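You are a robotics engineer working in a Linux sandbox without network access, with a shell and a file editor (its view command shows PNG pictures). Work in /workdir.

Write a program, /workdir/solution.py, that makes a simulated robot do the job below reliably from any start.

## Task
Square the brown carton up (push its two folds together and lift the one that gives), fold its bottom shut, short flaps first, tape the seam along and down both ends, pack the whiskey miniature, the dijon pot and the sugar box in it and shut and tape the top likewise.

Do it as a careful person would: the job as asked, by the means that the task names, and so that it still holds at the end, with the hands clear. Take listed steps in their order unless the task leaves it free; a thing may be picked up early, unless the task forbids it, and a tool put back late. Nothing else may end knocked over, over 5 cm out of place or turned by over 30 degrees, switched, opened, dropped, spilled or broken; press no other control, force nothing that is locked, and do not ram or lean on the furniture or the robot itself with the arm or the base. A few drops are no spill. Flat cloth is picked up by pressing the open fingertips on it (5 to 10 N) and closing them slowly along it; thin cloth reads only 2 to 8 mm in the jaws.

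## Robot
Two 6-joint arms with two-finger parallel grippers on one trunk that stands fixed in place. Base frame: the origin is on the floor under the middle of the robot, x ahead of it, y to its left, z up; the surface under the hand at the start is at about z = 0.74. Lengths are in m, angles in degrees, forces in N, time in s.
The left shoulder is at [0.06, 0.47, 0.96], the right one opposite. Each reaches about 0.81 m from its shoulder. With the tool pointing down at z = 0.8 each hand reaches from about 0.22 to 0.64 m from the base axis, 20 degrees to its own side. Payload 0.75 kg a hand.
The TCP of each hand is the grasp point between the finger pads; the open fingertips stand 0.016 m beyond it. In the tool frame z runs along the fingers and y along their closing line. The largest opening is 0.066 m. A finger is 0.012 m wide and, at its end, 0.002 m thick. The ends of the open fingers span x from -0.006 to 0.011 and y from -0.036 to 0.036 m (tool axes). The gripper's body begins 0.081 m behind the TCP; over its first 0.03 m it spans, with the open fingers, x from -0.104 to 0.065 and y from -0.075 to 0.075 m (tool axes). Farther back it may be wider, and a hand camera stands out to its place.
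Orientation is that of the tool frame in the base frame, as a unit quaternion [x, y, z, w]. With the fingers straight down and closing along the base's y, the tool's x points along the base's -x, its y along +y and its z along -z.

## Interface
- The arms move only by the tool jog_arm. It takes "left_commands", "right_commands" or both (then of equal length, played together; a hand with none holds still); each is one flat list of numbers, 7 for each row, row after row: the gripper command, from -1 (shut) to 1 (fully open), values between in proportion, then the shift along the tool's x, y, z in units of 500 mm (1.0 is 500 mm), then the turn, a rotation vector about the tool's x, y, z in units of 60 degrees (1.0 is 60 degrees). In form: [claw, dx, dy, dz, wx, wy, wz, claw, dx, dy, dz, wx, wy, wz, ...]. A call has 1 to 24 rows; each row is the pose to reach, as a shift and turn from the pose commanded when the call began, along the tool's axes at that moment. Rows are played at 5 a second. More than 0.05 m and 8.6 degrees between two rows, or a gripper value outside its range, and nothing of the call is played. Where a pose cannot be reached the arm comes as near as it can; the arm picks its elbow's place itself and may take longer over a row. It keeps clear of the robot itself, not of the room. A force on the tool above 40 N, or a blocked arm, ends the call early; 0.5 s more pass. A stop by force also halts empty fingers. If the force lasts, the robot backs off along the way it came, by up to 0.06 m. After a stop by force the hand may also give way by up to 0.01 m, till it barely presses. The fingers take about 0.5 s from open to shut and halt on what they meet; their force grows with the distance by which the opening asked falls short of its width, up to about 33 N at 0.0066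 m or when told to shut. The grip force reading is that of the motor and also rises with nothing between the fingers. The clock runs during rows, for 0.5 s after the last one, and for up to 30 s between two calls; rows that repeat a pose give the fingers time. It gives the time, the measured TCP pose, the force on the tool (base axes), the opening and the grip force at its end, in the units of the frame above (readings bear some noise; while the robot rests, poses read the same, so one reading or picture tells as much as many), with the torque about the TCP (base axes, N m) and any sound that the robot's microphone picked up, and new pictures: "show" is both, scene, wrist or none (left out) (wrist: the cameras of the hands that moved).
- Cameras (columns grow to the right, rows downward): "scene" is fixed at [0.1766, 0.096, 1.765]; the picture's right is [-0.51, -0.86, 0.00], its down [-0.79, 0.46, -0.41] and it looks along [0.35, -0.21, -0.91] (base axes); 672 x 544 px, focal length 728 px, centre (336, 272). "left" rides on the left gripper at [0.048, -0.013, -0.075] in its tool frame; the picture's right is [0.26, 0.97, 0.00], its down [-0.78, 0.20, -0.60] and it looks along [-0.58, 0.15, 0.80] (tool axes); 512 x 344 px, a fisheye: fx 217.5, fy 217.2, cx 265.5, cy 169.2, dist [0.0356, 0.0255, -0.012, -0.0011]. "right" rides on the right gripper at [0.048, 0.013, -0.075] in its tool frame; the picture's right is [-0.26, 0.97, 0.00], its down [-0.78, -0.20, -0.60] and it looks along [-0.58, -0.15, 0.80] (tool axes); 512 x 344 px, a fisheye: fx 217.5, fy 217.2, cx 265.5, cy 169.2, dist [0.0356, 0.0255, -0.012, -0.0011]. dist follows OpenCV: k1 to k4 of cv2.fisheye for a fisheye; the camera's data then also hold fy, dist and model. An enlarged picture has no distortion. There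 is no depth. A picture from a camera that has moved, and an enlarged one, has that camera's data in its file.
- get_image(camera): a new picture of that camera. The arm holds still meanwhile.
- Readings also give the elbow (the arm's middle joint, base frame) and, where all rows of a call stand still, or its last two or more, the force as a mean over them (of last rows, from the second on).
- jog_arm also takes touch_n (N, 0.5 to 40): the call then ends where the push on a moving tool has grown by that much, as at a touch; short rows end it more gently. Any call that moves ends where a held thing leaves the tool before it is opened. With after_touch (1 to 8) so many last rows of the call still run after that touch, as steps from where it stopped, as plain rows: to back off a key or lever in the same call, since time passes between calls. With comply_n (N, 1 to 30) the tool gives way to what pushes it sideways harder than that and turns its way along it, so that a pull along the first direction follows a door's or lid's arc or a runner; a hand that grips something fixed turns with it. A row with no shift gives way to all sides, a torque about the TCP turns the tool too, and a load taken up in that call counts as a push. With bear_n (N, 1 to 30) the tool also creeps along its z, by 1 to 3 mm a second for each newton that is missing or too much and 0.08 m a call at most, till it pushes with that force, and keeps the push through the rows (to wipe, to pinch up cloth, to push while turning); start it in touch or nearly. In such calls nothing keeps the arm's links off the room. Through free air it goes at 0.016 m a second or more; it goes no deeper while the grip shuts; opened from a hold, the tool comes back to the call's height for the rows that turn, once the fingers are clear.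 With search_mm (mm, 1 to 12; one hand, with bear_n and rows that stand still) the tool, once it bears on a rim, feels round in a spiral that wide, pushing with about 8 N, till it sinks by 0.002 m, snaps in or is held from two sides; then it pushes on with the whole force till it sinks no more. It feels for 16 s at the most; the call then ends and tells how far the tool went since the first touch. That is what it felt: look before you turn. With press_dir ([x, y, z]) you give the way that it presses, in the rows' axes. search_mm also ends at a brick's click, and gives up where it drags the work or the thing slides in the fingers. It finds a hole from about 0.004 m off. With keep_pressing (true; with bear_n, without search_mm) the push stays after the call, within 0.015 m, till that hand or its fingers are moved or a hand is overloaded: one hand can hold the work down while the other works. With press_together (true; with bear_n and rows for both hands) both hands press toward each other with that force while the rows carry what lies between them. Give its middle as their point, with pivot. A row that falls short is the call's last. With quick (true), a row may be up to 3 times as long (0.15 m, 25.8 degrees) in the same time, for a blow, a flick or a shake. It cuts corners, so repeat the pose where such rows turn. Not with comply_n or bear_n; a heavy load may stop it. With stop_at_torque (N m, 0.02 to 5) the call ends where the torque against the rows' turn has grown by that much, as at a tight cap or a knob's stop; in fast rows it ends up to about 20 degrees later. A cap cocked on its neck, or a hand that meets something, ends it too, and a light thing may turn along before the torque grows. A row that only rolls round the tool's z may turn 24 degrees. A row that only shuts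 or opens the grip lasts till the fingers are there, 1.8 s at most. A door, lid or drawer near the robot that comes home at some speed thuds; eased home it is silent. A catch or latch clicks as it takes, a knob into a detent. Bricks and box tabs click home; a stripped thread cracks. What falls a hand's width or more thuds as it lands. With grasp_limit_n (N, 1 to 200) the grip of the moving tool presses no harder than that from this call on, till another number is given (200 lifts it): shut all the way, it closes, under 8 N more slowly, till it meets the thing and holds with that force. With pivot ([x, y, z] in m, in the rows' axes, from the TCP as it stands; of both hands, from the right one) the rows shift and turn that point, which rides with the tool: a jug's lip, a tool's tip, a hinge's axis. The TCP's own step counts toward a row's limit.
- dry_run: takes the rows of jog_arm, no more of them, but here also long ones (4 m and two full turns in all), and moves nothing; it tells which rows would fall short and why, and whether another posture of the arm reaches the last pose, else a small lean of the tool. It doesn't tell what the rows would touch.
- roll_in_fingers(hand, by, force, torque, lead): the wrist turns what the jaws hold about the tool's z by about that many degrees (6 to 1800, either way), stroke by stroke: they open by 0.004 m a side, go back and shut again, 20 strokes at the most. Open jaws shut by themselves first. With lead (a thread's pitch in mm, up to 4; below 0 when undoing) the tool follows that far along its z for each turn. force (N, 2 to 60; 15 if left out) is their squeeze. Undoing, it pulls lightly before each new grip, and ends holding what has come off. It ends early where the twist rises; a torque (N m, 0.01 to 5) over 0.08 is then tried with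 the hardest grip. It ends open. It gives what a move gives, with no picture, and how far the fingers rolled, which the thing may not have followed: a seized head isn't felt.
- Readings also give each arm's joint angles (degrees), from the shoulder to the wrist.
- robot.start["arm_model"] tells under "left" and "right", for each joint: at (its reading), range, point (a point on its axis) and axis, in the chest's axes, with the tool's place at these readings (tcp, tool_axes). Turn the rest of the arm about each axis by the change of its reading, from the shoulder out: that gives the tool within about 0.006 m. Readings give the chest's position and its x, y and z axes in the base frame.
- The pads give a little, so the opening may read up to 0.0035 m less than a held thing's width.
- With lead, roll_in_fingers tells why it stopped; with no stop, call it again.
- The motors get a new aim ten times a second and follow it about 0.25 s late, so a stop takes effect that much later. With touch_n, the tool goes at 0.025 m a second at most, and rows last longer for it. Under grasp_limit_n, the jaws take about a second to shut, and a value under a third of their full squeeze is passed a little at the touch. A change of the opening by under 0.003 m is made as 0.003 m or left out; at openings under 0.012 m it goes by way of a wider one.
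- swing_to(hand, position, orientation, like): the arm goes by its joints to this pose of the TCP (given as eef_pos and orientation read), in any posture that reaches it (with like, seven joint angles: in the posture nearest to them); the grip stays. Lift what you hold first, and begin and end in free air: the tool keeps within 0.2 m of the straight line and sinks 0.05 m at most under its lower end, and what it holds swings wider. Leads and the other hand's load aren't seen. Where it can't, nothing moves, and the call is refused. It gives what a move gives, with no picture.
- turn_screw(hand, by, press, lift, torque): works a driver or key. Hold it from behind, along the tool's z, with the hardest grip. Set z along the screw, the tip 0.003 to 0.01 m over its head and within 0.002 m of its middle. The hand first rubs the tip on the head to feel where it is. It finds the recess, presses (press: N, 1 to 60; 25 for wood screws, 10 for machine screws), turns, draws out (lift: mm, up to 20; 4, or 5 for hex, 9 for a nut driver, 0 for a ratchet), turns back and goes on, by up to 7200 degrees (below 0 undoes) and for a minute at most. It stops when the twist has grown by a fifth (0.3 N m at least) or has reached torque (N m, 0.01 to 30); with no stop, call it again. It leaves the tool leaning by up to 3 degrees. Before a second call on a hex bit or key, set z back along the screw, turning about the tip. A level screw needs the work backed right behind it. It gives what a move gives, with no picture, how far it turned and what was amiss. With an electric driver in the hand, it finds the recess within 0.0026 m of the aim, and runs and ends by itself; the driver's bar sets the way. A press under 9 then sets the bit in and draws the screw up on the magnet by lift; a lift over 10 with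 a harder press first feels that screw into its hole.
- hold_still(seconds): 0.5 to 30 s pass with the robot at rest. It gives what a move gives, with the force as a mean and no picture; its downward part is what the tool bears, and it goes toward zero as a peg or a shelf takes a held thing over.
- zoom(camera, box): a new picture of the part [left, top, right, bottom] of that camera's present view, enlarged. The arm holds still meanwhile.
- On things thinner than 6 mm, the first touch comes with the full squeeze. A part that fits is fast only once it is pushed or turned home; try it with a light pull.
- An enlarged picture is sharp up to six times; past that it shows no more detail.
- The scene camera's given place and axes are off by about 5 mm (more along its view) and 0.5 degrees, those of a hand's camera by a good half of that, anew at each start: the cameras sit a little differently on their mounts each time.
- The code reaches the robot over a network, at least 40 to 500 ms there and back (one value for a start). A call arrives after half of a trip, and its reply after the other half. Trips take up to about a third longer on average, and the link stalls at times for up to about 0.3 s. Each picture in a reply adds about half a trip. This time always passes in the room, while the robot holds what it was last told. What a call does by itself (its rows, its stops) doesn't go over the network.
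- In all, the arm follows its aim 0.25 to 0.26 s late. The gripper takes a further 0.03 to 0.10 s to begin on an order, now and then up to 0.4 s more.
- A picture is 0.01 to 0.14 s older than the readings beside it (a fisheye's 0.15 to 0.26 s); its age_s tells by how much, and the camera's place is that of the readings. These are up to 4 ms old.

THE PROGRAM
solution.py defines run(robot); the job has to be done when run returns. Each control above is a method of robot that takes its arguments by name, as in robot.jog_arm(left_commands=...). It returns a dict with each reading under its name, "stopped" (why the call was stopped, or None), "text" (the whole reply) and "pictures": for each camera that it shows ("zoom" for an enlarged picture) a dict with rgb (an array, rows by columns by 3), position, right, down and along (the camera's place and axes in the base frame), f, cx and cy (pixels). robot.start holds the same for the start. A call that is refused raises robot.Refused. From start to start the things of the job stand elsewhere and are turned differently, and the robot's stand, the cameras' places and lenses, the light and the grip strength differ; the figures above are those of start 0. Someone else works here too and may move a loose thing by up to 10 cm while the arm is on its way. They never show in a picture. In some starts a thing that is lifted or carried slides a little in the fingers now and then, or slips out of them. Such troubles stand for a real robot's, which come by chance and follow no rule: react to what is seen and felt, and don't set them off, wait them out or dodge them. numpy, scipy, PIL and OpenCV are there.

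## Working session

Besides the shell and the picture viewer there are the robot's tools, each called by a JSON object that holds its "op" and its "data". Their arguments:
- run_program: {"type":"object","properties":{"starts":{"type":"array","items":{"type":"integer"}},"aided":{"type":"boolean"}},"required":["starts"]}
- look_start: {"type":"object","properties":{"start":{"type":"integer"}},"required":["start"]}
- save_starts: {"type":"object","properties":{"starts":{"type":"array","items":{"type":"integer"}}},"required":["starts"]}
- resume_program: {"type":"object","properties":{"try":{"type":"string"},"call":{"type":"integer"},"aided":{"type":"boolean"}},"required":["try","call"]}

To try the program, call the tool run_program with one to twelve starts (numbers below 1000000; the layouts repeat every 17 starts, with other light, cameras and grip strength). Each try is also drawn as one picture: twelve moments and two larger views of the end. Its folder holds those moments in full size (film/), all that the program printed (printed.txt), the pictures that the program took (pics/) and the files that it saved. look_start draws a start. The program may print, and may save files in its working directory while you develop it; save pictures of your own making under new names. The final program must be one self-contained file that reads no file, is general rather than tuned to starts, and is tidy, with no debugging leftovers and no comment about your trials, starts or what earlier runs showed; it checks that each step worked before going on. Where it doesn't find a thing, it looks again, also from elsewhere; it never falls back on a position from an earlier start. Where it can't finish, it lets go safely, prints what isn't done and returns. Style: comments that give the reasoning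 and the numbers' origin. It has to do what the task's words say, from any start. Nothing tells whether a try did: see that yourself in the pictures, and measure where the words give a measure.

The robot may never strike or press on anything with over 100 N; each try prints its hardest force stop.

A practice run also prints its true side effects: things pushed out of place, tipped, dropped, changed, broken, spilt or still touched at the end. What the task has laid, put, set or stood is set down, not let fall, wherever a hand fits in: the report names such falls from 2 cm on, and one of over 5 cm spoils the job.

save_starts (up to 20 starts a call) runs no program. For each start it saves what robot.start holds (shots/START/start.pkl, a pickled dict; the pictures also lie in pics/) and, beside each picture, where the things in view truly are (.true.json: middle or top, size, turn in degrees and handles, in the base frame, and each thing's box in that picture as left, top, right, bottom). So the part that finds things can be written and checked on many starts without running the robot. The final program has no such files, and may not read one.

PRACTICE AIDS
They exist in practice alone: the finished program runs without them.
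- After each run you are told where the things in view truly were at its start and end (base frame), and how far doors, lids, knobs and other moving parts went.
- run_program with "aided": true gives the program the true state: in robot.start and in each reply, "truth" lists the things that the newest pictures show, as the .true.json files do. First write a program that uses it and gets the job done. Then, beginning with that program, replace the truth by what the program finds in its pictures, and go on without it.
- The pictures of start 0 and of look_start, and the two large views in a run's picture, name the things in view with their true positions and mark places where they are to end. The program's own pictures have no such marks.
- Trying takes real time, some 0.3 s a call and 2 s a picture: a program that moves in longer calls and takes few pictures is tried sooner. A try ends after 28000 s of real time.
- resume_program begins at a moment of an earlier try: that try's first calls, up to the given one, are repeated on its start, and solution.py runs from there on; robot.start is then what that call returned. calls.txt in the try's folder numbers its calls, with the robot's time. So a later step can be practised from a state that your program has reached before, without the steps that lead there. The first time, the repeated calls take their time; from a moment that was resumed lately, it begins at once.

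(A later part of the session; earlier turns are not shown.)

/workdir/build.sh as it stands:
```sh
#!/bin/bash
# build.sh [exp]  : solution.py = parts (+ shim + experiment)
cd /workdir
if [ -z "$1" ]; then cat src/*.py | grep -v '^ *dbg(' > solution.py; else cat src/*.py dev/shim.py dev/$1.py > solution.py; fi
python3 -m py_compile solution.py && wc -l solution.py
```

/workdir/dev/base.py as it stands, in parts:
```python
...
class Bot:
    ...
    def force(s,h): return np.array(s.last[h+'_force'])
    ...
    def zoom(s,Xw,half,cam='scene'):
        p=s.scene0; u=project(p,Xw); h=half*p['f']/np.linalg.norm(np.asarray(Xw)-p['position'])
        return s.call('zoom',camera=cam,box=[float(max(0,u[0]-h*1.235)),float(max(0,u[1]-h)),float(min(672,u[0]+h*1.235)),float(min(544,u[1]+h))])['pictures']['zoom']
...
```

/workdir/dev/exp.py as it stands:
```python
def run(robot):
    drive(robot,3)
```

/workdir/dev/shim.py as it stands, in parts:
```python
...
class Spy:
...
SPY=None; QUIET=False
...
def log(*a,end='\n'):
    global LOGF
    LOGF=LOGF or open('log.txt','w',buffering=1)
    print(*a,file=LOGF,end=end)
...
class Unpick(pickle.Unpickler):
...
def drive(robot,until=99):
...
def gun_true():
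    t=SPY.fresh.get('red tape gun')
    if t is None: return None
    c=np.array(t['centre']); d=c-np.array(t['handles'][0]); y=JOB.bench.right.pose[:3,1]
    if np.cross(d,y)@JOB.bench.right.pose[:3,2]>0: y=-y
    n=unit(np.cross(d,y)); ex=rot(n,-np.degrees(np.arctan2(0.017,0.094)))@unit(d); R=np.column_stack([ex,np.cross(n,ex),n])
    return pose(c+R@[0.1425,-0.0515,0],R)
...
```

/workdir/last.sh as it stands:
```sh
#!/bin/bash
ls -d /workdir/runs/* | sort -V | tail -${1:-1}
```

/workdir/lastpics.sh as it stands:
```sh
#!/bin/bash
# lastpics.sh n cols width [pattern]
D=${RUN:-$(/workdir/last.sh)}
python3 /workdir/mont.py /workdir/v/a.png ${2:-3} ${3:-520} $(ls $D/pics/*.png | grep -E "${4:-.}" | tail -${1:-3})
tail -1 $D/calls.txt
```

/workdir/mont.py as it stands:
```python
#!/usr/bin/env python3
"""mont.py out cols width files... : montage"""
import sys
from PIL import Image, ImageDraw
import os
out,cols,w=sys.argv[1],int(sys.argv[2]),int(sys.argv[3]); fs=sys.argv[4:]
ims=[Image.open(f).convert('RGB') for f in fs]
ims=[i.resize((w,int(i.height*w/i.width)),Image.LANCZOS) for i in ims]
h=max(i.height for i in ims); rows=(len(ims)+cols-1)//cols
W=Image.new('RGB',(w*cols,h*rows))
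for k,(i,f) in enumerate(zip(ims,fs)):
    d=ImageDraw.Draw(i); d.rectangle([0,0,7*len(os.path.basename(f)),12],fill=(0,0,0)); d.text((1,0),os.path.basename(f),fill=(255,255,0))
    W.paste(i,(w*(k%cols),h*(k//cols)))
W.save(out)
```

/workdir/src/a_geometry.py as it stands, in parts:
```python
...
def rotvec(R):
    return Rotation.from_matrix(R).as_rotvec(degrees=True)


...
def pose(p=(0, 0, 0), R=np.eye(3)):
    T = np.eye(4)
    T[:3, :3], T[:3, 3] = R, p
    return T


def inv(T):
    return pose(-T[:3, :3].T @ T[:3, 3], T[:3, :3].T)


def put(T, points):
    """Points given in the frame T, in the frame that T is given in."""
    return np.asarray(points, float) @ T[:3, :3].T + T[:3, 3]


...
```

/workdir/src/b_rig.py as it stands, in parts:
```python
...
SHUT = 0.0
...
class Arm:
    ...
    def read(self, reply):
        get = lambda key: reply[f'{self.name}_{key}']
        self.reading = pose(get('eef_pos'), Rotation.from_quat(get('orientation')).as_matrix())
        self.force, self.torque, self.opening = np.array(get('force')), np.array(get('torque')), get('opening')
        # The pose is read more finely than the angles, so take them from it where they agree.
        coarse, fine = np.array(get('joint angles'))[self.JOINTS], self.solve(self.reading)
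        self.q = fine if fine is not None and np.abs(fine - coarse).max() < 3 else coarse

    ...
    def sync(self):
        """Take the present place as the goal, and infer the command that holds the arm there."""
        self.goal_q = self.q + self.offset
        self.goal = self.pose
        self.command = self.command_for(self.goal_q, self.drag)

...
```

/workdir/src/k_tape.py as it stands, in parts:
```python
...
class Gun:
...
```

```bash
cd /workdir && cat src/j_flaps.py
```

```text
# ---------------------------------------------------------------------------
# Folding the flaps. A crease springs back by about 11 degrees and 0.4 of the
# rest, and it is stiff against the carton's weight: each push needs a second
# hand against it.
# ---------------------------------------------------------------------------

FLAT_ENOUGH = 80  # a short flap that stands higher jams the long ones


def crease(bench, side):
    """The middle of an upper flap's crease, and the direction out of its wall."""
    B = bench.carton
    out = B[:3, :3] @ SIDE_OF[side]
    half, high = (LONG, HINGE_SHORT) if side in ('far', 'near') else (SHORT, HINGE_LONG)
    return B[:3, 3] + half * out + high * Z, out


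def sweep(start, end):
    """A fingertip's way, as (outward, up) from the crease, from behind a flap at one angle to another.

    Under a flap that hangs outward it first has to come in from beyond the edge.
    """
    first = max(start - 30, -88)
    angles = np.array([first, *np.linspace(first, end, 10)])
    radii = np.array([0.09 if start < -20 else 0.053] + [0.053] * 10)
    return np.column_stack([-radii * sin(angles), radii * cos(angles)])


def along_sweep(place, angles, values):
    """A value that changes with the angle at which a place of a sweep lies."""
    return np.interp(heading([place[1], -place[0]]), angles, values)


def straddling(bench, arm, side, place, width, tilt, lean=0):
    """The open hand across a crease, its inner fingertip at place.

    tilt brings the wrist outward; lean brings it along the crease, toward the shoulder.
    """
    point, out = crease(bench, side)
    along = np.cross(Z, out) * np.sign(np.cross(Z, out) @ (arm.shoulder - point))
    tilted = rot(np.cross(Z, out), tilt)
    R = tilted @ rot(np.cross(Z, along), lean) @ aim(-Z, np.cross(along, Z))
    return tip_at(point + place[0] * out + place[1] * Z + tilted @ out * width / 2, R)


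def pushing(bench, arm, place, along=0.0):
    """Shut fingers at place by the long flap on the arm's side; they steepen as it comes down."""
    point, out = crease(bench, arm.name)
    R, tilt = bench.carton[:3, :3], along_sweep(place, [0, 45, 90], [62, 52, 42])
    return tip_at(point + place[0] * out + place[1] * Z + along * R[:, 0], R @ slanted(arm, tilt))


def follow(bench, paths, jaws):
    """Go to where the paths begin, and slowly along them; jaws gives an opening, or one for each pose."""
    bench.rig.travel({arm: path[0] for arm, path in paths.items()},
                     {arm: np.ravel(widths)[0] for arm, widths in jaws.items()}, bench.carton[2, 3] + 0.14)
    bench.rig.go(paths, jaws, step=0.008)


def pinch(bench, sides, gap, tilt, lean=0):
    """Squeeze folded short flaps against the inside of their walls, so that they stay level.

    Fingertips 21 mm under the crease and 15 mm apart bend a flap to about 152 degrees.
    """
    def at(arm, width, up=-0.021):
        outer = np.interp(width, [gap, OPEN], [0.003, 0.009])
        return straddling(bench, arm, sides[arm], (outer - width * cos(tilt), up + width * sin(tilt) / 2),
                          width, tilt, lean)

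    rig = bench.rig
    rig.bear({arm: at(arm, OPEN) for arm in sides}, 0.02)
    extra = {arm: (arm.goal - at(arm, OPEN))[2, 3] * Z for arm in sides}
    widths = np.linspace(OPEN, gap, 11)
    rig.go({arm: [shift(at(arm, w), extra[arm]) for w in widths] for arm in sides}, dict.fromkeys(sides, widths), rest=3)
    widths = np.linspace(gap, 0.05, 5)
    rig.go({arm: [at(arm, w) for w in widths] for arm in sides}, dict.fromkeys(sides, widths), rest=1)
    rig.go({arm: at(arm, 0.05, 0.045) for arm in sides}, step=0.012)
    bench.upper.update(dict.fromkeys(sides.values(), 88.0))


def fold_bottom_ends(bench):
    """Fold both short flaps of the bottom; the carton stands with one toward each hand."""
    sides = {bench.right: 'far', bench.left: 'near'}
    for gap in (0.015, 0.014, 0.0125):
        follow(bench, {arm: [straddling(bench, arm, side, p, OPEN, 12) for p in sweep(bench.upper[side], 85)]
                       for arm, side in sides.items()}, dict.fromkeys(sides, OPEN))
        pinch(bench, sides, gap, 12)
        bench.inspect()
        sides = {arm: side for arm, side in sides.items() if bench.upper[side] < FLAT_ENOUGH}
        if not sides:
            return
    raise Trouble('a short flap does not stay down')


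def take_by_flap(bench, arm, end):
    """Grip the upright long flap that is to end on the arm's side, and slide the carton to the pose end."""
    rig, B = bench.rig, bench.carton
    point, out = crease(bench, arm.name)
    G = inv(B) @ pose(point + 0.045 * Z, B[:3, :3] @ DOWN)
    rig.travel({arm: shift(B @ G, 0.055 * Z)}, {arm: 0.05}, B[2, 3] + 0.135)
    rig.reach({arm: B @ G})
    rig.grip({arm: SHUT})
    rig.go({arm: [shift(blend(B, end, t) @ G, 0.002 * Z) for t in np.linspace(0, 1, 7)]}, step=0.012)
    rig.reach({arm: end @ G})
    bench.expect(end)


def turn_lengthwise(bench):
    """The gun rolls toward the robot, so the seam has to point at it."""
    for _ in range(3):
        end = bench.station(ON_FLAPS)
        take_by_flap(bench, bench.right, end)
        bench.rig.grip({bench.right: 0.04})
        bench.inspect()
        if bench.is_at(end):
            return
    raise Trouble('the carton does not turn')


def fold_side(bench, arms, along=0.0):
    """Push the long flaps on these arms' sides down, and stay on them."""
    paths = {arm: [pushing(bench, arm, p, along) for p in sweep(bench.upper[arm.name], 98)] for arm in arms}
    follow(bench, paths, dict.fromkeys(arms, SHUT))
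    bench.rig.bear({arm: path[-1] for arm, path in paths.items()}, 0.015)


def let_up(bench):
    """Both hands leave the long flaps, which spring back to about 50 degrees and so lock the short ones."""
    bench.rig.go({arm: [pushing(bench, arm, p, put(inv(bench.carton) @ arm.goal, FINGERTIP * Z)[0])
                        for p in sweep(50, 85)[::-1]] for arm in bench.arms}, step=0.015)
    bench.upper.update(far=88.0, near=88.0, left=48.0, right=48.0)
    bench.inspect()
    return min(bench.upper['left'], bench.upper['right']) > 35


def fold_sides(bench):
    """Fold both long flaps at once."""
    for _ in range(3):
        fold_side(bench, bench.arms)
        if let_up(bench):
            return
    raise Trouble('the long flaps do not fold')


def bend_out(bench, sides, end):
    """Bend upright flaps outward with the flat of the shut fingers, 50 mm from the crease."""
    def at(arm, angle, gap):
        point, out = crease(bench, sides[arm])
        across = np.eye(3) if sides[arm] == 'near' else rot(Z, 90 * arm.out[1])
        R = bench.carton[:3, :3] @ rot(X, -25 * arm.out[1]) @ across @ DOWN
        return tip_at(point + rot(np.cross(Z, out), angle) @ (0.05 * Z - gap * out), R)

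    starts = {arm: max(0.0, -bench.upper[side]) for arm, side in sides.items()}
    follow(bench, {arm: [at(arm, start, 0.025)] + [at(arm, a, 0.005) for a in np.linspace(start, end, 9)]
                   for arm, start in starts.items()}, dict.fromkeys(sides, SHUT))
    bench.rig.go({arm: [at(arm, a, 0.008) for a in np.linspace(end, 40, 4)] for arm in sides}, step=0.015)
    bench.upper.update(dict.fromkeys(sides.values(), -0.6 * (end - 18)))


def open_top(bench):
    """Bend the long flaps and the near one out of the way: the hand is wider than the carton."""
    rig, left, right = bench.rig, bench.left, bench.right

    def long_flaps():
        bend_out(bench, {arm: arm.name for arm in bench.arms}, 118)

    def near_flap():
        # Held by the far flap, in line with the pull, the carton neither tips nor swivels.
        follow(bench, {right: [straddling(bench, right, 'far', (0, up), 0, 0, 20) for up in (0.085, 0.012)]},
               {right: 0.04})
        rig.grip({right: SHUT})
        bend_out(bench, {left: 'near'}, 105)
        rig.grip({right: 0.04})

    for bend, sides, enough in ((long_flaps, ['left', 'right'], -45), (near_flap, ['near'], -35)):
        for _ in range(3):
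            bring(bench, bench.station(ON_BOTTOM))
            bend()
            bench.inspect()
            if max(bench.upper[side] for side in sides) < enough:
                break
        else:
            raise Trouble('the top flaps do not stay open')


def fold_top(bench):
    """Shut the top, short flaps first.

    The goods leave room to pinch only the far flap. The left hand holds the
    near one down till the right long flap is over it.
    """
    rig, left, right = bench.rig, bench.left, bench.right

    def near(place):
        T = straddling(bench, left, 'near', place, 0.04, along_sweep(place, [-30, 60], [25, 0]), 15)
        return shift(T, 0.03 * bench.carton[:3, 1])  # clear of the right long flap

    def far(last_width):
        """The far hand begins narrow and leaning in, for its reach."""
        way = sweep(bench.upper['far'], 85)
        widths = [along_sweep(p, [0, 60], [0.02, last_width]) for p in way]
        return [straddling(bench, right, 'far', p, w, along_sweep(p, [0, 60], [-15, 0]), 20)
                for p, w in zip(way, widths)], widths

    bring(bench, bench.station(ON_BOTTOM))
    path, widths = far(0.02)
    follow(bench, {left: [near(p) for p in sweep(bench.upper['near'], 85)], right: path}, {left: 0.04, right: widths})
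    # The outer fingertip comes to bear next to the crease, with about 15 N; that also holds the carton.
    rig.go({left: near((-0.05, -0.015)), right: shift(right.goal, 0.05 * Z)}, step=0.006)
    bench.upper.update(near=90.0, far=45.0)
    bench.inspect(right)
    for gap in (0.015, 0.014, 0.0125):
        path, widths = far(OPEN)
        follow(bench, {right: path}, {right: widths})
        pinch(bench, {right: 'far'}, gap, 0, 20)
        bench.inspect(right)
        if bench.upper['far'] >= FLAT_ENOUGH:
            break
    else:
        raise Trouble('the far flap does not stay down')
    fold_side(bench, [right], along=0.04)
    rig.by({left: 0.05 * Z}, step=0.008)
    fold_side(bench, [left])
    if not let_up(bench):
        fold_sides(bench)
```

```bash
cd /workdir && cat src/k_tape.py
```

```text
# ---------------------------------------------------------------------------
# The tape gun, in the right hand
# ---------------------------------------------------------------------------

class Gun:
    GRIP = pose([-0.2, 0.0345, -0.003], DOWN)  # the hand on the handle, next to the frame
    HANDLE_WIDTH = 0.021
    ROLLER = 0.012
    UPRIGHT = np.column_stack([-Z, X, -Y])  # roller down, tape roll away from the robot

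    def __init__(self, bench):
        self.bench, self.rig, self.sight, self.arm = bench, bench.rig, bench.sight, bench.right
        self.home = None       # where it lay at first
        self.hand = self.GRIP  # the hand's pose in the gun's frame

    def find(self):
        """Look down on the gun from close by; first where it last lay, then all over the right of the bench."""
        middle = (HUB + HANDLE) / 2
        places = [] if self.home is None else [put(self.home, middle)]
        places += [put(self.bench.board, [x, y, 0.03]) for y in (-0.31, -0.45, -0.17) for x in (0, -0.12, 0.12)]
        for place in places:
            for _ in range(3):
                self.rig.travel({self.arm: self.arm.viewing(place, 0.28 * Z - 0.05 * X)}, {self.arm: OPEN})
                T, quality = find_gun(self.sight.picture('right')) or (None, 0)
                if quality < 0.5:
                    break
                if norm((put(T, middle) - place)[:2]) < 0.05:
                    return T
                place = put(T, middle)
        raise Trouble('the tape gun is not to be found')

    def rising(self, lying):
        """The hand's way from the lying gun to the upright one.

        Lifted level, the gun would swivel in the fingers; so it is raised about its nose,
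        which stays on the board till the gun hangs steeply, and swung round on it.
        """
        nose, turn = lying[:2, 3], heading(lying[:3, 0])
        spot = np.array([0.4, -0.44])  # ahead of the shoulder, where the wrist can point at the carton
        stages = [(nose, turn, up) for up in (0, 5, 10, 20)]
        stages += [(nose + t * (spot - nose), turn + t * (-90 - turn), min(40, 28 + 40 * t))
                   for t in np.linspace(0, 1, 10)]
        stages += [(spot, -90, up) for up in range(45, 91, 5)]
        return [pose([*p, BOARD + GUN_HALF_WIDTH * cos(up) + self.ROLLER * sin(up) + max(0, up - 70) * 0.0015],
                     rot(Z, t) @ rot(Y, up)) @ self.GRIP for p, t, up in stages]

    def take(self):
        arm, rig = self.arm, self.rig
        for _ in range(4):
            T = self.find()
            self.home = T if self.home is None else self.home
            way = self.rising(T)
            rig.travel({arm: shift(way[0], 0.05 * Z)}, {arm: 0.05}, Goods.LOW)
            if rig.feel(arm, way[0], 12, 0.004) < 0.004:
                rig.grip({arm: SHUT})
                if abs(arm.opening - self.HANDLE_WIDTH) < 0.004:
                    arm.holding, self.hand = 'tape gun', self.GRIP
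                    rig.go({arm: way}, step=0.015)
                    rig.by({arm: 0.08 * Z})
                    return
            rig.grip({arm: OPEN})
            rig.by({arm: 0.06 * Z})
        raise Trouble('the hand does not get hold of the tape gun')

    def put_back(self):
        arm, rig = self.arm, self.rig
        way = [shift(T, 0.004 * Z) for T in self.rising(self.home)[::-1]]
        rig.go({arm: [shift(way[0], (arm.goal - way[0])[2, 3] * Z), shift(way[0], 0.01 * Z)]})
        rig.go({arm: way}, step=0.015)
        arm.holding = None
        rig.grip({arm: 0.05})
        rig.by({arm: 0.08 * Z})

    def measure(self):
        """See with the scene camera how the gun hangs: it slides and swivels a little in the fingers."""
        for _ in range(4):
            T = self.arm.pose @ inv(self.hand)
            middle = project(self.sight.picture('scene'), put(T, HUB * [1, 0.4, 0]))
            pic = self.sight.picture('scene', [*(middle - [130, 105]).clip(0), *np.minimum(middle + [130, 105], [672, 544])])
            # The parts are taken about the grip, since that is what it turns about.
            grip = self.hand[:3, 3]
            parts = [(np.subtract(middle, grip), *size) for middle, *size in GUN]
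            seen, quality = fit_solid(pic, Edges(pic), parts, T @ pose(grip), [0.004, 0.003, 0.002, 4, 3, 2], tries=3)
            dbg('gun',round(quality,2))
            if quality > 0.42:
                self.hand = inv(seen @ pose(-grip)) @ self.arm.pose
                return
            self.rig.by({self.arm: 0.01 * Z - 0.03 * X})
        raise Trouble('the tape gun is not to be seen in the hand')

    def at(self, top, u, w, slant, pry=0):
        """The hand's pose that has the roller u along the seam and w over the top, the handle slanting ahead.

        The roller is pressed sideways by turning the hand on by pry, which forces the jaws apart.
        """
        T = top @ pose([u, 0, w], rot(Y, -slant) @ self.UPRIGHT) @ self.hand
        return about(T, T[:3, 3], top[:3, 1], pry)

    def move(self, top, *stages):
        """Through the air, by these (u, w, slant)."""
        self.rig.reach({self.arm: [self.at(top, *stage) for stage in stages]}, step=0.01)

    def roll(self, top, *stages):
        """On the carton, by these (u, w, slant, pry)."""
        self.rig.go({self.arm: [self.at(top, *stage) for stage in stages]}, step=0.005, turn=2.5)

    def press(self, top, u, w, slant, torque):
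        """Pry the roller against an end wall till the twist has grown by torque; returns the angle."""
        free = self.arm.torque
        for pry in np.sign(u) * np.arange(17, 36, 3):
            self.roll(top, (u, w, slant, pry))
            if abs((self.arm.torque - free) @ top[:3, 1]) > torque:
                break
        return pry

    def settle(self, top):
        """With the roller bearing on the top, the hand's height tells how far the gun has slid down."""
        slid = (inv(top) @ self.arm.pose @ inv(self.hand))[2, 3] - self.ROLLER
        self.hand = shift(self.hand, -max(slid, 0) * X)
        return slid


def hold_seam(bench, top):
    """The open left hand presses both long flaps down at the near end, a fingertip on each."""
    def at(w):
        return top @ tip_at([-0.065, 0, w], rot(Y, -40) @ DOWN)

    bench.rig.travel({bench.left: at(0.058)}, {bench.left: OPEN}, top[2, 3] + 0.07)
    # The flaps push back with about 15 N, and the tilted hand gives 20 mm to that.
    bench.rig.go({bench.left: at(-0.018)}, step=0.006)


def hold_aside(bench, top):
    """Once the tape holds the flaps, the left hand makes way and steadies the carton beside the seam."""
    def at(w):
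        return top @ tip_at([0.02, 0.052, w], slanted(bench.left, 54))

    rig, left = bench.rig, bench.left
    rig.by({left: 0.04 * Z}, step=0.008)
    rig.go({left: [shift(left.goal, 0.1 * Y + 0.02 * Z), shift(at(0.04), 0.03 * Y), at(0.02)]}, {left: SHUT})
    rig.go({left: at(-0.02)}, step=0.006)


def lay_strip(bench, gun, far_rips):
    """One strip: up the far end, along the seam and down the near end.

    The tape sticks where the roller presses with 4 N or more, and rips off the roll audibly for every
    25 mm of that. far_rips is how many rips the far end is still owed; what it is owed afterwards is returned.
    """
    rig, top = bench.rig, bench.top
    end = LONG + CARD / 2 + gun.ROLLER  # where the roller touches an end wall
    bench.rest(bench.left)
    over = gun.at(top, end + 0.02, 0.04, 12)
    rig.reach({gun.arm: [shift(gun.arm.goal, max(0, (over - gun.arm.goal)[2, 3]) * Z), shift(over, -0.12 * Y), over]})
    gun.measure()
    hold_seam(bench, top)

    for torque in (1.1, 1.3, 1.5):
        if far_rips > 0:
            gun.move(top, (end + 0.02, 0.03, 10), (end + 0.02, -0.056, 10))
            before = rig.heard['rip']
            pry = gun.press(top, end - 0.008, -0.054, 8, torque)
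            gun.roll(top, (end - 0.008, -0.004, 8, pry), (end + 0.004, 0.0, 6))
            far_rips -= rig.heard['rip'] - before

    # The flaps' ends make a notch that would catch the roller. So it hops over, lands and rolls back to the edge.
    # At a slant of 3 degrees, the push along the handle and the tape's drag balance about the grip.
    gun.move(top, (end + 0.004, 0.04, 3), (0.07, 0.04, 3))
    gun.roll(top, (0.07, 0.0, 3))
    if gun.settle(top) > -0.006:
        # Aiming 20 mm too low presses with about 10 N.
        gun.roll(top, (0.07, -0.008, 3), (0.088, -0.008, 3), (0.025, -0.008, 3))
        hold_aside(bench, top)
        gun.roll(top, (-0.085, -0.008, 3), (-0.1, -0.004, 3), (-end, 0.004, 3), (-end - 0.022, 0.008, 5))
        # The blade is 22 mm behind the roller; it clears the edge only from a slant of 38 degrees on.
        gun.move(top, (-end - 0.022, 0.008, 40), (-end - 0.015, -0.021, 50))
        pry = gun.press(top, -end + 0.006, -0.021, 50, 0.9)
        gun.roll(top, (-end + 0.006, -0.05, 50, pry))
        # Righting the gun brings the blade against the tape.
        gun.roll(top, (-end + 0.006, -0.04, 20, pry))
        gun.roll(top, (-end - 0.04, -0.02, 20), (-end - 0.04, 0.02, 15))
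        gun.roll(top, (-end - 0.02, 0.06, 10))
    rig.go({gun.arm: shift(gun.at(top, -0.05, 0.06, 5), -0.2 * Y)})
    rig.by({bench.left: 0.05 * Z + 0.02 * Y})
    return far_rips


def tape_shows(pic, point, along, across):
    """Does a band as wide as the tape (48 mm) stand out in colour from the card on both its sides?"""
    grid = np.linspace(-0.008, 0.008, 9)[:, None, None] * along + np.linspace(-0.06, 0.06, 61)[:, None] * across
    patch = cv2.remap(pic['rgb'], project(pic, point + grid).astype(np.float32), None, cv2.INTER_LINEAR)
    profile, contrast = np.median(np.log(patch + 8.0), 0), 0.0
    for k in range(24, 37):
        band, one, other = (np.median(profile[k + a:k + b], 0) for a, b in ((-10, 11), (-20, -13), (14, 21)))
        way = unit(2 * band - one - other + 1e-9)
        contrast = max(contrast, min((band - one) @ way, (band - other) @ way))
    dbg('t',round(contrast,2))
    # Tape gives 0.3 or more, bare card a tenth of that.
    return contrast > 0.15


def is_taped(bench):
    """Look at the seam and the near end. The far end is out of the cameras' reach; it is checked by ear."""
    arm, top = bench.right, bench.top
    bench.rig.travel({arm: arm.viewing(put(top, -0.04 * X), [-0.15, -0.06, 0.17], 20)}, {arm: OPEN}, top[2, 3] + 0.07)
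    pic = bench.sight.picture(arm.name)
    along, across = top[:3, 0], top[:3, 1]
    return all([tape_shows(pic, put(top, u * X), along, across) for u in np.linspace(-0.086, 0.086, 8)]
               + [tape_shows(pic, put(top, [-LONG - CARD / 2, 0, w]), Z, across) for w in (-0.018, -0.04)])


def tape_seam(bench, gun):
    far_rips = 2
    for _ in range(3):
        bring(bench, bench.station(bench.carton[2, 3] - BOARD))
        gun.take()
        far_rips = lay_strip(bench, gun, far_rips)
        gun.put_back()
        bench.upper.update(left=90.0, right=90.0)
        bench.inspect()
        # A flap that the tape does not hold stands at about 45 degrees.
        if min(bench.upper['left'], bench.upper['right']) > 60:
            bench.upper.update(dict.fromkeys(SIDE_OF, 90.0))
            if far_rips <= 0 and is_taped(bench):
                return
    raise Trouble('the tape does not stick all along')
```

```bash
cd /workdir && sed -n '368,400p' runs/099_start4/calls.txt | cut -c1-200; echo; sed -n '757,790p' runs/099_start3/calls.txt | cut -c1-160; ls runs/099_start3 runs/099_start3/pics | tail -30
```

```text
368 646.8 s jog_arm
369 651.4 s jog_arm
370 652.5 s jog_arm
371 652.8 s get_image
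372 653.2 s zoom
373 655.8 s jog_arm
374 661.2 s jog_arm
375 662.6 s jog_arm
376 663.7 s jog_arm
377 664.7 s jog_arm
378 665.7 s jog_arm
379 669.2 s jog_arm
380 672.2 s jog_arm
381 673.2 s jog_arm
382 674.2 s jog_arm
383 675.3 s jog_arm
384 677.8 s jog_arm
385 682.0 s jog_arm
386 684.8 s jog_arm
387 685.9 s jog_arm
388 686.9 s jog_arm
389 689.6 s jog_arm
390 694.0 s jog_arm
391 696.1 s jog_arm
392 700.7 s jog_arm
393 703.0 s jog_arm
394 707.6 s jog_arm
395 712.1 s jog_arm
396 716.7 s jog_arm
397 717.8 s jog_arm
398 718.8 s jog_arm
399 721.0 s jog_arm
400 723.1 s jog_arm

757 1384.4 s jog_arm
758 1385.3 s jog_arm
759 1386.2 s jog_arm
760 1386.5 s get_image
761 1386.8 s zoom
762 1389.6 s jog_arm
763 1395.1 s jog_arm
764 1396.0 s jog_arm
765 1397.0 s jog_arm
766 1397.9 s jog_arm
767 1398.9 s jog_arm
768 1402.2 s jog_arm
769 1405.1 s jog_arm
770 1406.1 s jog_arm
771 1408.4 s jog_arm
772 1412.8 s jog_arm
773 1415.5 s jog_arm
774 1416.4 s jog_arm
775 1417.4 s jog_arm
776 1420.0 s jog_arm
777 1424.4 s jog_arm
778 1426.3 s jog_arm
779 1430.8 s jog_arm
780 1433.0 s jog_arm
781 1437.7 s jog_arm
782 1442.0 s jog_arm
783 1446.5 s jog_arm
784 1447.5 s jog_arm
785 1448.4 s jog_arm
786 1449.4 s jog_arm
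787 1451.6 s jog_arm
788 1452.9 s jog_arm
789 1454.8 s jog_arm
790 1460.2 s jog_arm
733_right.json
733_right.png
734_scene.json
734_scene.png
749_right.json
749_right.png
750_scene.json
750_scene.png
778_left.json
778_left.png
779_right.json
779_right.png
780_scene.json
780_scene.png
785_right.json
785_right.png
807_scene.json
807_scene.png
808_zoom.json
808_zoom.png
853_left.json
853_left.png
854_right.json
854_right.png
855_scene.json
855_scene.png
860_right.json
860_right.png
872_scene.json
872_scene.png
```

```bash
cd /workdir && cat > dev/gunspy.py <<'EOF'
def gun_err(tag):
    SPY.get_image(camera='scene'); G=gun_true(); a=JOB.bench.right
    if G is None: SPY.get_image(camera='right'); G=gun_true()
    if G is None: return log(' ',tag,'no gun')
    f=lambda H:f"{((H[:3,3]-Gun.GRIP[:3,3])*1e3).round().astype(int)} {rotvec(H[:3,:3]@Gun.GRIP[:3,:3].T).round().astype(int)}"
    log(' ',tag,'#',SPY.n,'hand true',f(inv(G)@a.pose),'est',f(JOB.gun.hand),'roller err',(((a.pose@inv(JOB.gun.hand))[:3,3]-G[:3,3])*1e3).round().astype(int),'o',a.opening,'F',a.force.round().astype(int))
def after(cls,name,fn):
    old=getattr(cls,name)
    def new(s,*a,**k):
        r=old(s,*a,**k); fn(name+(f' {r:.3f}' if isinstance(r,(float,np.integer)) else '')); return r
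    setattr(cls,name,new)
for n in ('take','measure','press','settle'): after(Gun,n,gun_err)
EOF
cat dev/gunspy.py > dev/exp.py; cat >> dev/exp.py <<'EOF'
def run(robot):
    drive(robot,8)
EOF
./build.sh exp
```

```text
2269 solution.py
```

{"op": "resume_program", "data": {"try": "099_start4", "call": 346, "aided": true}}

```text
start 4: the program ran to its end; ended at 786 s after 86 calls; force stops 0; side effects: none; picture: runs/107_start4/film.png
truly, at the start (base frame, m): whiskey miniature middle [0.306, 0.244, 0.792], turned 132.0 degrees; brown carton inside top [0.385, -0.072, 0.825], turned -88.0 degrees; dijon pot middle [0.391, 0.164, 0.785], turned -27.0 degrees; sugar box middle [0.478, 0.257, 0.791], turned -148.0 degrees; brown carton left bottom flap middle [0.346, -0.043, 0.76], turned to 0.0 degrees (shut 90.0, open 0.0); brown carton front bottom flap middle [0.343, -0.073, 0.754], turned to 0.0 degrees (shut 90.0, open 0.0); brown carton back bottom flap middle [0.349, -0.213, 0.763], turned to 0.0 degrees (shut 90.0, open 0.0); grey packing board middle [0.397, -0.115, 0.746], turned -90.0 degrees; brown carton left wall middle [0.429, -0.04, 0.76], turned to 2.0 degrees (shut 90.0, open 0.0); brown carton back wall middle [0.435, -0.21, 0.763], turned to 178.0 degrees (shut 90.0, open 0.0); brown carton left top flap middle [0.511, -0.037, 0.76], turned to 0.0 degrees (shut 90.0, open 0.0); brown carton front top flap middle [0.516, -0.067, 0.754], turned to 0.0 degrees (shut 90.0, open 0.0); brown carton back top flap middle [0.521, -0.207, 0.763], turned to 0.0 degrees (shut 90.0, open 0.0); red tape gun middle [0.396, -0.43, 0.781], turned 0.0 degrees; carton leaflet middle [0.726, -0.091, 0.873], turned -96.0 degrees
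truly, at the end (base frame, m): brown carton middle [0.407, -0.138, 0.873], turned 1.0 degrees; whiskey miniature middle [0.306, 0.459, 0.78], turned 133.0 degrees; brown carton inside top [0.407, -0.066, 0.918], turned 1.0 degrees; dijon pot middle [0.429, 0.456, 0.773], turned -28.0 degrees; sugar box middle [0.547, 0.462, 0.779], turned -138.0 degrees; brown carton left bottom flap middle [0.344, -0.069, 0.92], turned to 89.9 degrees (shut 90.0, open 0.0); brown carton front bottom flap middle [0.407, -0.102, 0.924], turned to 90.2 degrees (shut 90.0, open 0.0); brown carton left wall middle [0.308, -0.067, 0.873], turned to 87.3 degrees (shut 90.0, open 0.0); brown carton back bottom flap middle [0.413, -0.03, 0.924], turned to 90.2 degrees (shut 90.0, open 0.0); brown carton right bottom flap middle [0.476, -0.064, 0.92], turned to 89.9 degrees (shut 90.0, open 0.0); brown carton back wall middle [0.412, 0.005, 0.873], turned to 92.7 degrees (shut 90.0, open 0.0); brown carton left top flap middle [0.308, -0.067, 0.791], turned to 0.0 degrees (shut 90.0, open 0.0); brown carton right wall middle [0.512, -0.065, 0.873], turned to 87.3 degrees (shut 90.0, open 0.0); brown carton front top flap middle [0.407, -0.138, 0.787], turned to 0.4 degrees (shut 90.0, open 0.0); brown carton back top flap middle [0.412, 0.005, 0.787], turned to 1.2 degrees (shut 90.0, open 0.0); grey packing board middle [0.397, -0.115, 0.746], turned -90.0 degrees
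truly, parts that move: brown carton left bottom flap turns from 90 (shut) to 0 (open) degrees: 0 at the start, 0 to 154.3 on the way, 89.9 at the end; brown carton front bottom flap turns from 90 (shut) to 0 (open) degrees: 0 at the start, -0.2 to 90.4 on the way, 90.2 at the end; brown carton back bottom flap turns from 90 (shut) to 0 (open) degrees: 0 at the start, 0 to 90.4 on the way, 90.2 at the end; brown carton left wall turns from 90 (shut) to 0 (open) degrees: 2 at the start, 2 to 135.1 on the way, 87.3 at the end; brown carton back wall turns from 90 (shut) to 0 (open) degrees: 178 at the start, 45 to 178 on the way, 92.7 at the end; brown carton left top flap turns from 90 (shut) to 0 (open) degrees: 0 at the start, 0 to 0 on the way, 0 at the end; brown carton front top flap turns from 90 (shut) to 0 (open) degrees: 0 at the start, -2.8 to 2.9 on the way, 0.4 at the end; brown carton back top flap turns from 90 (shut) to 0 (open) degrees: 0 at the start, -2.6 to 4.1 on the way, 1.2 at the end
D7#432
```

```bash
cd /workdir && cat > lg.sh <<'EOF'
#!/bin/bash
# lg.sh [n last runs] : compact logs
for d in $(/workdir/last.sh ${1:-1}); do echo "== $(basename $d)"; sed -E 's/np.float64//g; s/ (back|front|left|right)[BTW]=-?[0-9]+//g' $d/log.txt | grep -vE "${SKIP:-confirm|^  t }" | cut -c1-${W:-170}; done
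EOF
chmod +x lg.sh; ./lg.sh
```

```text
== 107_start4
  take # 364 hand true [-3  3  0] [ 0 -2  0] est [0 0 0] [0 0 0] roller err [ 2 -5  3] o 0.0217 F [  1   2 -10]
  gun 0.55 # 374
  measure # 375 hand true [-3  2  0] [ 0 -2  0] est [ 0  0 -1] [ 0 -1  0] roller err [ 2 -4  3] o 0.0217 F [18  6 -2]
  press 17.000 # 387 hand true [-5  2 -1] [  0  -3 -12] est [ 0  0 -1] [ 0 -1  0] roller err [-39  -5  11] o 0.0243 F [20  4 -7]
  settle 0.006 # 392 hand true [-7  3  0] [ 0 -2 -1] est [-7  0 -1] [ 0 -1  0] roller err [-2 -4  1] o 0.0217 F [2 1 7]
  press -17.000 # 403 hand true [-8  3  0] [ 0  0 13] est [-7  0 -1] [ 0 -1  0] roller err [33  0 38] o 0.0248 F [-10  -6  -3]
  inspect l0.69 r0.74 s0.66 skew 2 [88, 88, 69, 90] # 424 true [ 0.41  -0.066  0.873] yaw 0.6 err [ 2. -2.  1.] -0.2
D7#432 t=786 {'rip': 12, 'snap': 1}
```

```bash
cd /workdir && cat >> dev/gunspy.py <<'EOF'
def load(robot,t):
    global SPY,JOB
    SPY=Spy(robot); f=min(os.listdir('/workdir/state/job'),key=lambda f:abs(float(f.split('_')[0])-t)); log(f)
    JOB,first,SPY.n=Unpick(open('/workdir/state/job/'+f,'rb')).load()
    for a in JOB.bench.arms: a.read(robot.start); a.jaws=SHUT if a.opening<0.03 else a.opening; a.sync()
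    return JOB.bench
EOF
grep -E '^346 ' runs/099_start4/calls.txt; cat dev/gunspy.py > dev/exp.py; cat >> dev/exp.py <<'EOF'
def run(robot):
    b=load(robot,603.3); gun_err('now'); log(put(inv(b.top),(b.right.pose@inv(Gun.GRIP))[:3,3]), put(inv(b.top),gun_true()[:3,3]))
    SPY.get_image(camera='left'); SPY.zoom(camera='scene',box=[200,100,520,360])
EOF
./build.sh exp; ls state/job | grep '^603'
```

```text
346 603.3 s hold_still
2276 solution.py
603.3_0.3997_-0.1784.pkl
```

{"op": "resume_program", "data": {"try": "099_start4", "call": 389, "aided": true}}

```text
start 4: the program ran to its end; ended at 691 s after 3 calls; force stops 0; side effects: parcel back bottom is still touched; parcel front bottom is still touched; parcel gun is still touched; picture: runs/108_start4/film.png
truly, at the start (base frame, m): whiskey miniature middle [0.306, 0.244, 0.792], turned 132.0 degrees; brown carton inside top [0.385, -0.072, 0.825], turned -88.0 degrees; dijon pot middle [0.391, 0.164, 0.785], turned -27.0 degrees; sugar box middle [0.478, 0.257, 0.791], turned -148.0 degrees; brown carton left bottom flap middle [0.346, -0.043, 0.76], turned to 0.0 degrees (shut 90.0, open 0.0); brown carton front bottom flap middle [0.343, -0.073, 0.754], turned to 0.0 degrees (shut 90.0, open 0.0); brown carton back bottom flap middle [0.349, -0.213, 0.763], turned to 0.0 degrees (shut 90.0, open 0.0); grey packing board middle [0.397, -0.115, 0.746], turned -90.0 degrees; brown carton left wall middle [0.429, -0.04, 0.76], turned to 2.0 degrees (shut 90.0, open 0.0); brown carton back wall middle [0.435, -0.21, 0.763], turned to 178.0 degrees (shut 90.0, open 0.0); brown carton left top flap middle [0.511, -0.037, 0.76], turned to 0.0 degrees (shut 90.0, open 0.0);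 brown carton front top flap middle [0.516, -0.067, 0.754], turned to 0.0 degrees (shut 90.0, open 0.0); brown carton back top flap middle [0.521, -0.207, 0.763], turned to 0.0 degrees (shut 90.0, open 0.0); red tape gun middle [0.396, -0.43, 0.781], turned 0.0 degrees; carton leaflet middle [0.726, -0.091, 0.873], turned -96.0 degrees
truly, at the end (base frame, m): brown carton middle [0.397, -0.135, 0.873], turned -2.0 degrees; whiskey miniature middle [0.306, 0.459, 0.78], turned 133.0 degrees; brown carton inside top [0.4, -0.063, 0.918], turned -2.0 degrees; dijon pot middle [0.429, 0.456, 0.773], turned -28.0 degrees; sugar box middle [0.547, 0.462, 0.779], turned -138.0 degrees; brown carton left bottom flap middle [0.337, -0.062, 0.92], turned to 90.1 degrees (shut 90.0, open 0.0); brown carton left wall middle [0.302, -0.058, 0.873], turned to 87.2 degrees (shut 90.0, open 0.0); brown carton front bottom flap middle [0.399, -0.099, 0.925], turned to 88.3 degrees (shut 90.0, open 0.0); brown carton back bottom flap middle [0.408, -0.027, 0.924], turned to 90.4 degrees (shut 90.0, open 0.0); red tape gun middle [0.518, -0.061, 1.082], turned 51.0 degrees; brown carton back wall middle [0.41, 0.009, 0.873], turned to 92.8 degrees (shut 90.0, open 0.0); brown carton right bottom flap middle [0.47, -0.064, 0.92], turned to 90.2 degrees (shut 90.0, open 0.0); brown carton left top flap middle [0.302, -0.058, 0.791], turned to 0.0 degrees (shut 90.0, open 0.0); brown carton front top flap middle [0.397, -0.135, 0.787], turned to 0.1 degrees (shut 90.0, open 0.0); brown carton right wall middle [0.505, -0.067, 0.873], turned to 87.2 degrees (shut 90.0, open 0.0); brown carton back top flap middle [0.41, 0.008, 0.787], turned to 0.7 degrees (shut 90.0, open 0.0)
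truly, parts that move: brown carton left bottom flap turns from 90 (shut) to 0 (open) degrees: 0 at the start, 0 to 90.2 on the way, 90.1 at the end; brown carton front bottom flap turns from 90 (shut) to 0 (open) degrees: 0 at the start, 0 to 88.3 on the way, 88.3 at the end; brown carton back bottom flap turns from 90 (shut) to 0 (open) degrees: 0 at the start, 0 to 90.4 on the way, 90.4 at the end; brown carton left wall turns from 90 (shut) to 0 (open) degrees: 2 at the start, 2 to 87.2 on the way, 87.2 at the end; brown carton back wall turns from 90 (shut) to 0 (open) degrees: 178 at the start, 92.8 to 178 on the way, 92.8 at the end; brown carton left top flap turns from 90 (shut) to 0 (open) degrees: 0 at the start, 0 to 0 on the way, 0 at the end; brown carton front top flap turns from 90 (shut) to 0 (open) degrees: 0 at the start, -0.4 to 0.3 on the way, 0.1 at the end; brown carton back top flap turns from 90 (shut) to 0 (open) degrees: 0 at the start, 0 to 1.3 on the way, 0.7 at the end
```

```bash
cd /workdir && ./lg.sh; ./lastpics.sh 2 2 480
```

```text
== 108_start4
603.3_0.3997_-0.1784.pkl
  now # 347 hand true [-9  3 -3] [ 0 -3 -1] est [0 0 0] [0 0 0] roller err [-1 -9  9] o 0.0217 F [3 2 9]
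[0.07  0.013 0.02 ] [0.07  0.022 0.011]
392 690.8 s zoom
```

```bash
cd /workdir && cat dev/vt.py dev/ld.py src/c_fit.py; ls runs/099_start4/pics | grep zoom; ls runs/107_start4/pics | grep zoom
```

```text
import json,time,sys,glob,pickle
from PIL import Image
for f in sorted(glob.glob('/workdir/src/[a-h]_*.py')): exec(compile(open(f).read(),f,'exec'))
np.set_printoptions(precision=4,suppress=True,linewidth=170)
def loadpic(f):
    p={k:(np.array(v) if isinstance(v,list) else v) for k,v in json.load(open(f.replace('.png','.json'))).items()}
    p['rgb']=np.array(Image.open(f).convert('RGB')); return p
def loadtrue(f):
    return {t['name'].replace('brown carton ',''):t for t in json.load(open(f.replace('.png','.true.json')))['things']}
def dots(im,px,col=(0,255,0),r=1):
    for u in px: cv2.circle(im,(int(round(u[0])),int(round(u[1]))),r,col,-1)
def sheet(ims,cols,w,out='/workdir/v/a.png'):
    ims=[cv2.resize(i,(w,int(i.shape[0]*w/i.shape[1])),interpolation=cv2.INTER_AREA) for i in ims]
    h=max(i.shape[0] for i in ims); W=np.zeros((h*((len(ims)+cols-1)//cols),w*cols,3),np.uint8)
    for k,i in enumerate(ims): W[h*(k//cols):h*(k//cols)+i.shape[0],w*(k%cols):w*(k%cols+1)]=i
    Image.fromarray(W).save(out)
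def surveys(): return [pickle.load(open(f,'rb')) for f in sorted(glob.glob('/workdir/state/survey/*.pkl'))]
import sys,glob,os,json
exec(open('/workdir/solution.py').read())
from PIL import Image
def job(k=-1,pat='*'):
    f=sorted(glob.glob('/workdir/state/job/'+pat),key=os.path.getmtime)[k]; print(f)
    return Unpick(open(f,'rb')).load()
def load(f):
    j=json.load(open(f[:-4]+'.json')); p={k:(np.array(v) if isinstance(v,list) else v) for k,v in j.items()}; p['rgb']=np.array(Image.open(f).convert('RGB')); return p


# ---------------------------------------------------------------------------
# Fitting wire models to the edges in a picture
# ---------------------------------------------------------------------------

class Edges:
    """How far each pixel is from an edge, for each of twelve edge directions."""

    BINS = 12

    def __init__(self, pic, mask=None):
        rgb = pic['rgb'].astype(np.float32)
        # Logarithms make a step count the same in sun and shade.
        img = np.log(rgb + 20)
        self.rows, self.cols = rgb.shape[:2]
        near = True if mask is None else cv2.dilate(mask.astype(np.uint8), np.ones((7, 7), np.uint8)) > 0
        v, u = np.mgrid[-10:11, -10:11].astype(np.float32)
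        strength = []
        for i in range(self.BINS):
            c, s = cos(180 * i / self.BINS), sin(180 * i / self.BINS)
            across, along = u * c + v * s, v * c - u * s
            # A long, narrow derivative: straight edges add up, grain and corrugation do not.
            kernel = across * np.exp(-across**2 / 2.4 - along**2 / 28)
            step = cv2.filter2D(img, -1, kernel / np.abs(kernel).sum() * 2)
            strength.append(np.sqrt((step**2).mean(2)))
        strongest = np.max(strength, 0)
        self.dist = np.empty((2, self.BINS, self.rows, self.cols), np.float32)
        for i, g in enumerate(strength):
            c, s = cos(180 * i / self.BINS), sin(180 * i / self.BINS)
            ridge = near & (g > 0.8 * strongest)
            for sign in (1, -1):
                move = np.float32([[1, 0, sign * c], [0, 1, sign * s]])
                ridge &= g >= cv2.warpAffine(g, move, (self.cols, self.rows))
            for k, least in enumerate((0.05, 0.14)):  # faint and clear steps in brightness
                free = (~(ridge & (g > least))).astype(np.uint8)
                self.dist[k, i] = cv2.distanceTransform(free, cv2.DIST_L2, 3)

    def support(self, pixels, tangents, blur):
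        """0 to 1 for each point: does an edge of its direction pass within about blur pixels?"""
        normal = np.degrees(np.arctan2(tangents[:, 0], -tangents[:, 1]))
        i = np.round(normal * self.BINS / 180).astype(int) % self.BINS
        u = np.clip(np.round(pixels[..., 0]), 0, self.cols - 1).astype(int)
        v = np.clip(np.round(pixels[..., 1]), 0, self.rows - 1).astype(int)
        d = np.minimum(self.dist[:, i, v, u], 200)
        return np.exp(-0.5 * (d / blur)**2).mean(0)


def wire(edges, model, x):
    """Pixels and directions of the model points that can be seen, and which these are."""
    pic, points, tangents, seen = model(x, True)
    pixels = project(pic, points)
    seen = seen & in_view(pic, pixels)
    return pixels[seen], (project(pic, points + 0.001 * tangents) - pixels)[seen], seen


def match(edges, model, x, blur=1.6):
    """The share of the model's outline that lies on edges."""
    pixels, tangents, _ = wire(edges, model, x)
    return float(edges.support(pixels, tangents, blur).mean()) if len(pixels) >= 8 else 0.0


def slopes(model, x, spread, seen):
    """How the seen points' pixels move as each free number grows by its spread."""
    def pixels(y):
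        pic, points, _, _ = model(y, False)
        return project(pic, points[seen])

    here = pixels(x)
    return np.array([(pixels(x + 0.05 * spread * (np.arange(len(x)) == j)) - here) / 0.05
                     for j in np.flatnonzero(spread)])


def doubt(edges, model, x, spread):
    """Covariance of a fit, from the points that lie on edges.

    Neighbours on an edge err together, so each counts as good to 2.5 pixels only.
    """
    pixels, tangents, seen = wire(edges, model, x)
    across = tangents[:, ::-1] * [1, -1] / np.maximum(np.linalg.norm(tangents, axis=1), 1e-9)[:, None]
    J = (slopes(model, x, spread, seen) * across).sum(2) * edges.support(pixels, tangents, 1.6) / 2.5
    free = np.flatnonzero(spread)
    cov = np.zeros((len(x), len(x)))
    cov[np.ix_(free, free)] = np.linalg.inv(J @ J.T + 0.04 * np.eye(len(J))) * np.outer(spread[free], spread[free])
    return cov


def fit(edges, model, start, spread, blur=10.0, tries=2):
    """The model's numbers that lay its outline best on the edges, and the match.

    model(x, hide) gives the camera, points on its edges, their directions and
    which are seen. The search draws many candidates about the estimate, keeps
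    the best and narrows down, while the edges count from ever nearer.
    """
    start, spread = np.asarray(start, float), np.asarray(spread, float)
    free = np.flatnonzero(spread)
    random = np.random.default_rng(0)
    best = (-1.0, 0.0, start)
    for attempt in range(tries):
        mean, cov = np.zeros(len(free)), np.eye(len(free))
        x = start.copy()
        for step, width in enumerate(np.geomspace(blur / (1 + attempt), 1.2, 18)):
            pixels, tangents, seen = wire(edges, model, x)
            if len(pixels) < 8:
                break
            draws = random.multivariate_normal(np.zeros(len(free)), cov, 1200 if step < 3 else 400)
            draws[0] = 0
            places = pixels + np.tensordot(draws, slopes(model, x, spread, seen), 1)
            score = edges.support(places, tangents, width).mean(1) - 0.004 * ((mean + draws)**2).sum(1)
            elite = draws[np.argsort(-score)[:30]]
            mean = mean + elite.mean(0)
            cov = 0.6 * np.atleast_2d(np.cov(elite.T)) + 0.4 * cov
            x[free] = start[free] + mean * spread[free]
        quality = match(edges, model, x)
        best = max(best, (quality - 0.004 * mean @ mean, quality, x), key=lambda b: b[0])
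    return best[2], best[1]
412_zoom.json
412_zoom.png
494_zoom.json
494_zoom.png
873_zoom.json
873_zoom.png
421_zoom.json
421_zoom.png
```

```bash
cd /workdir && python3 mont.py v/a.png 3 450 runs/099_start4/pics/412_zoom.png runs/107_start4/pics/421_zoom.png runs/099_start3/pics/808_zoom.png; cat runs/099_start4/pics/412_zoom.json | tr -d ' \n' | cut -c1-500
```

```text
{"position":[0.1017,0.1749,2.0722],"right":[-0.4242,-0.9056,0.0],"down":[-0.8634,0.4045,-0.3015],"along":[0.273,-0.1279,-0.9535],"f":1931.5,"cx":258.2,"cy":590.4,"age_s":0.073}
```

View /workdir/v/a.png

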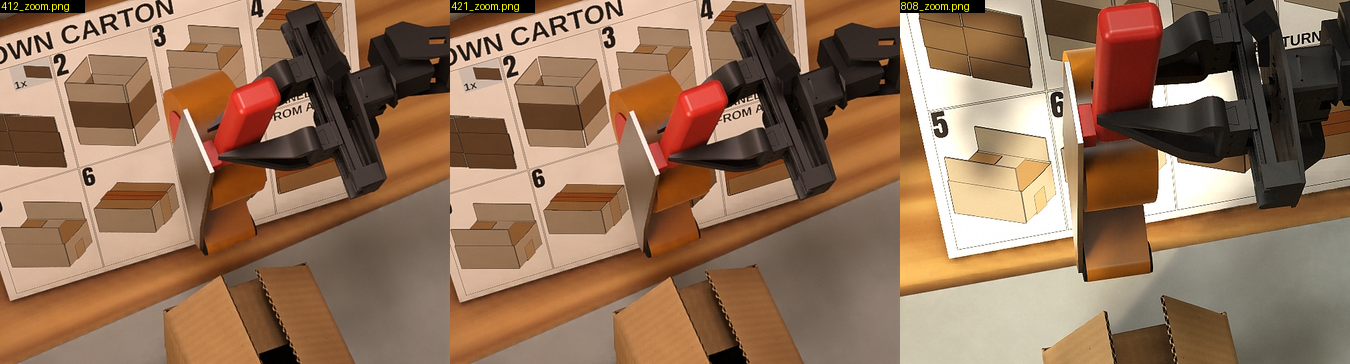

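```bash
cd /workdir && python3 mont.py v/a.png 1 600 $(ls runs/108_start4/pics/*left.png | tail -1)
```

```text
(no output)
```

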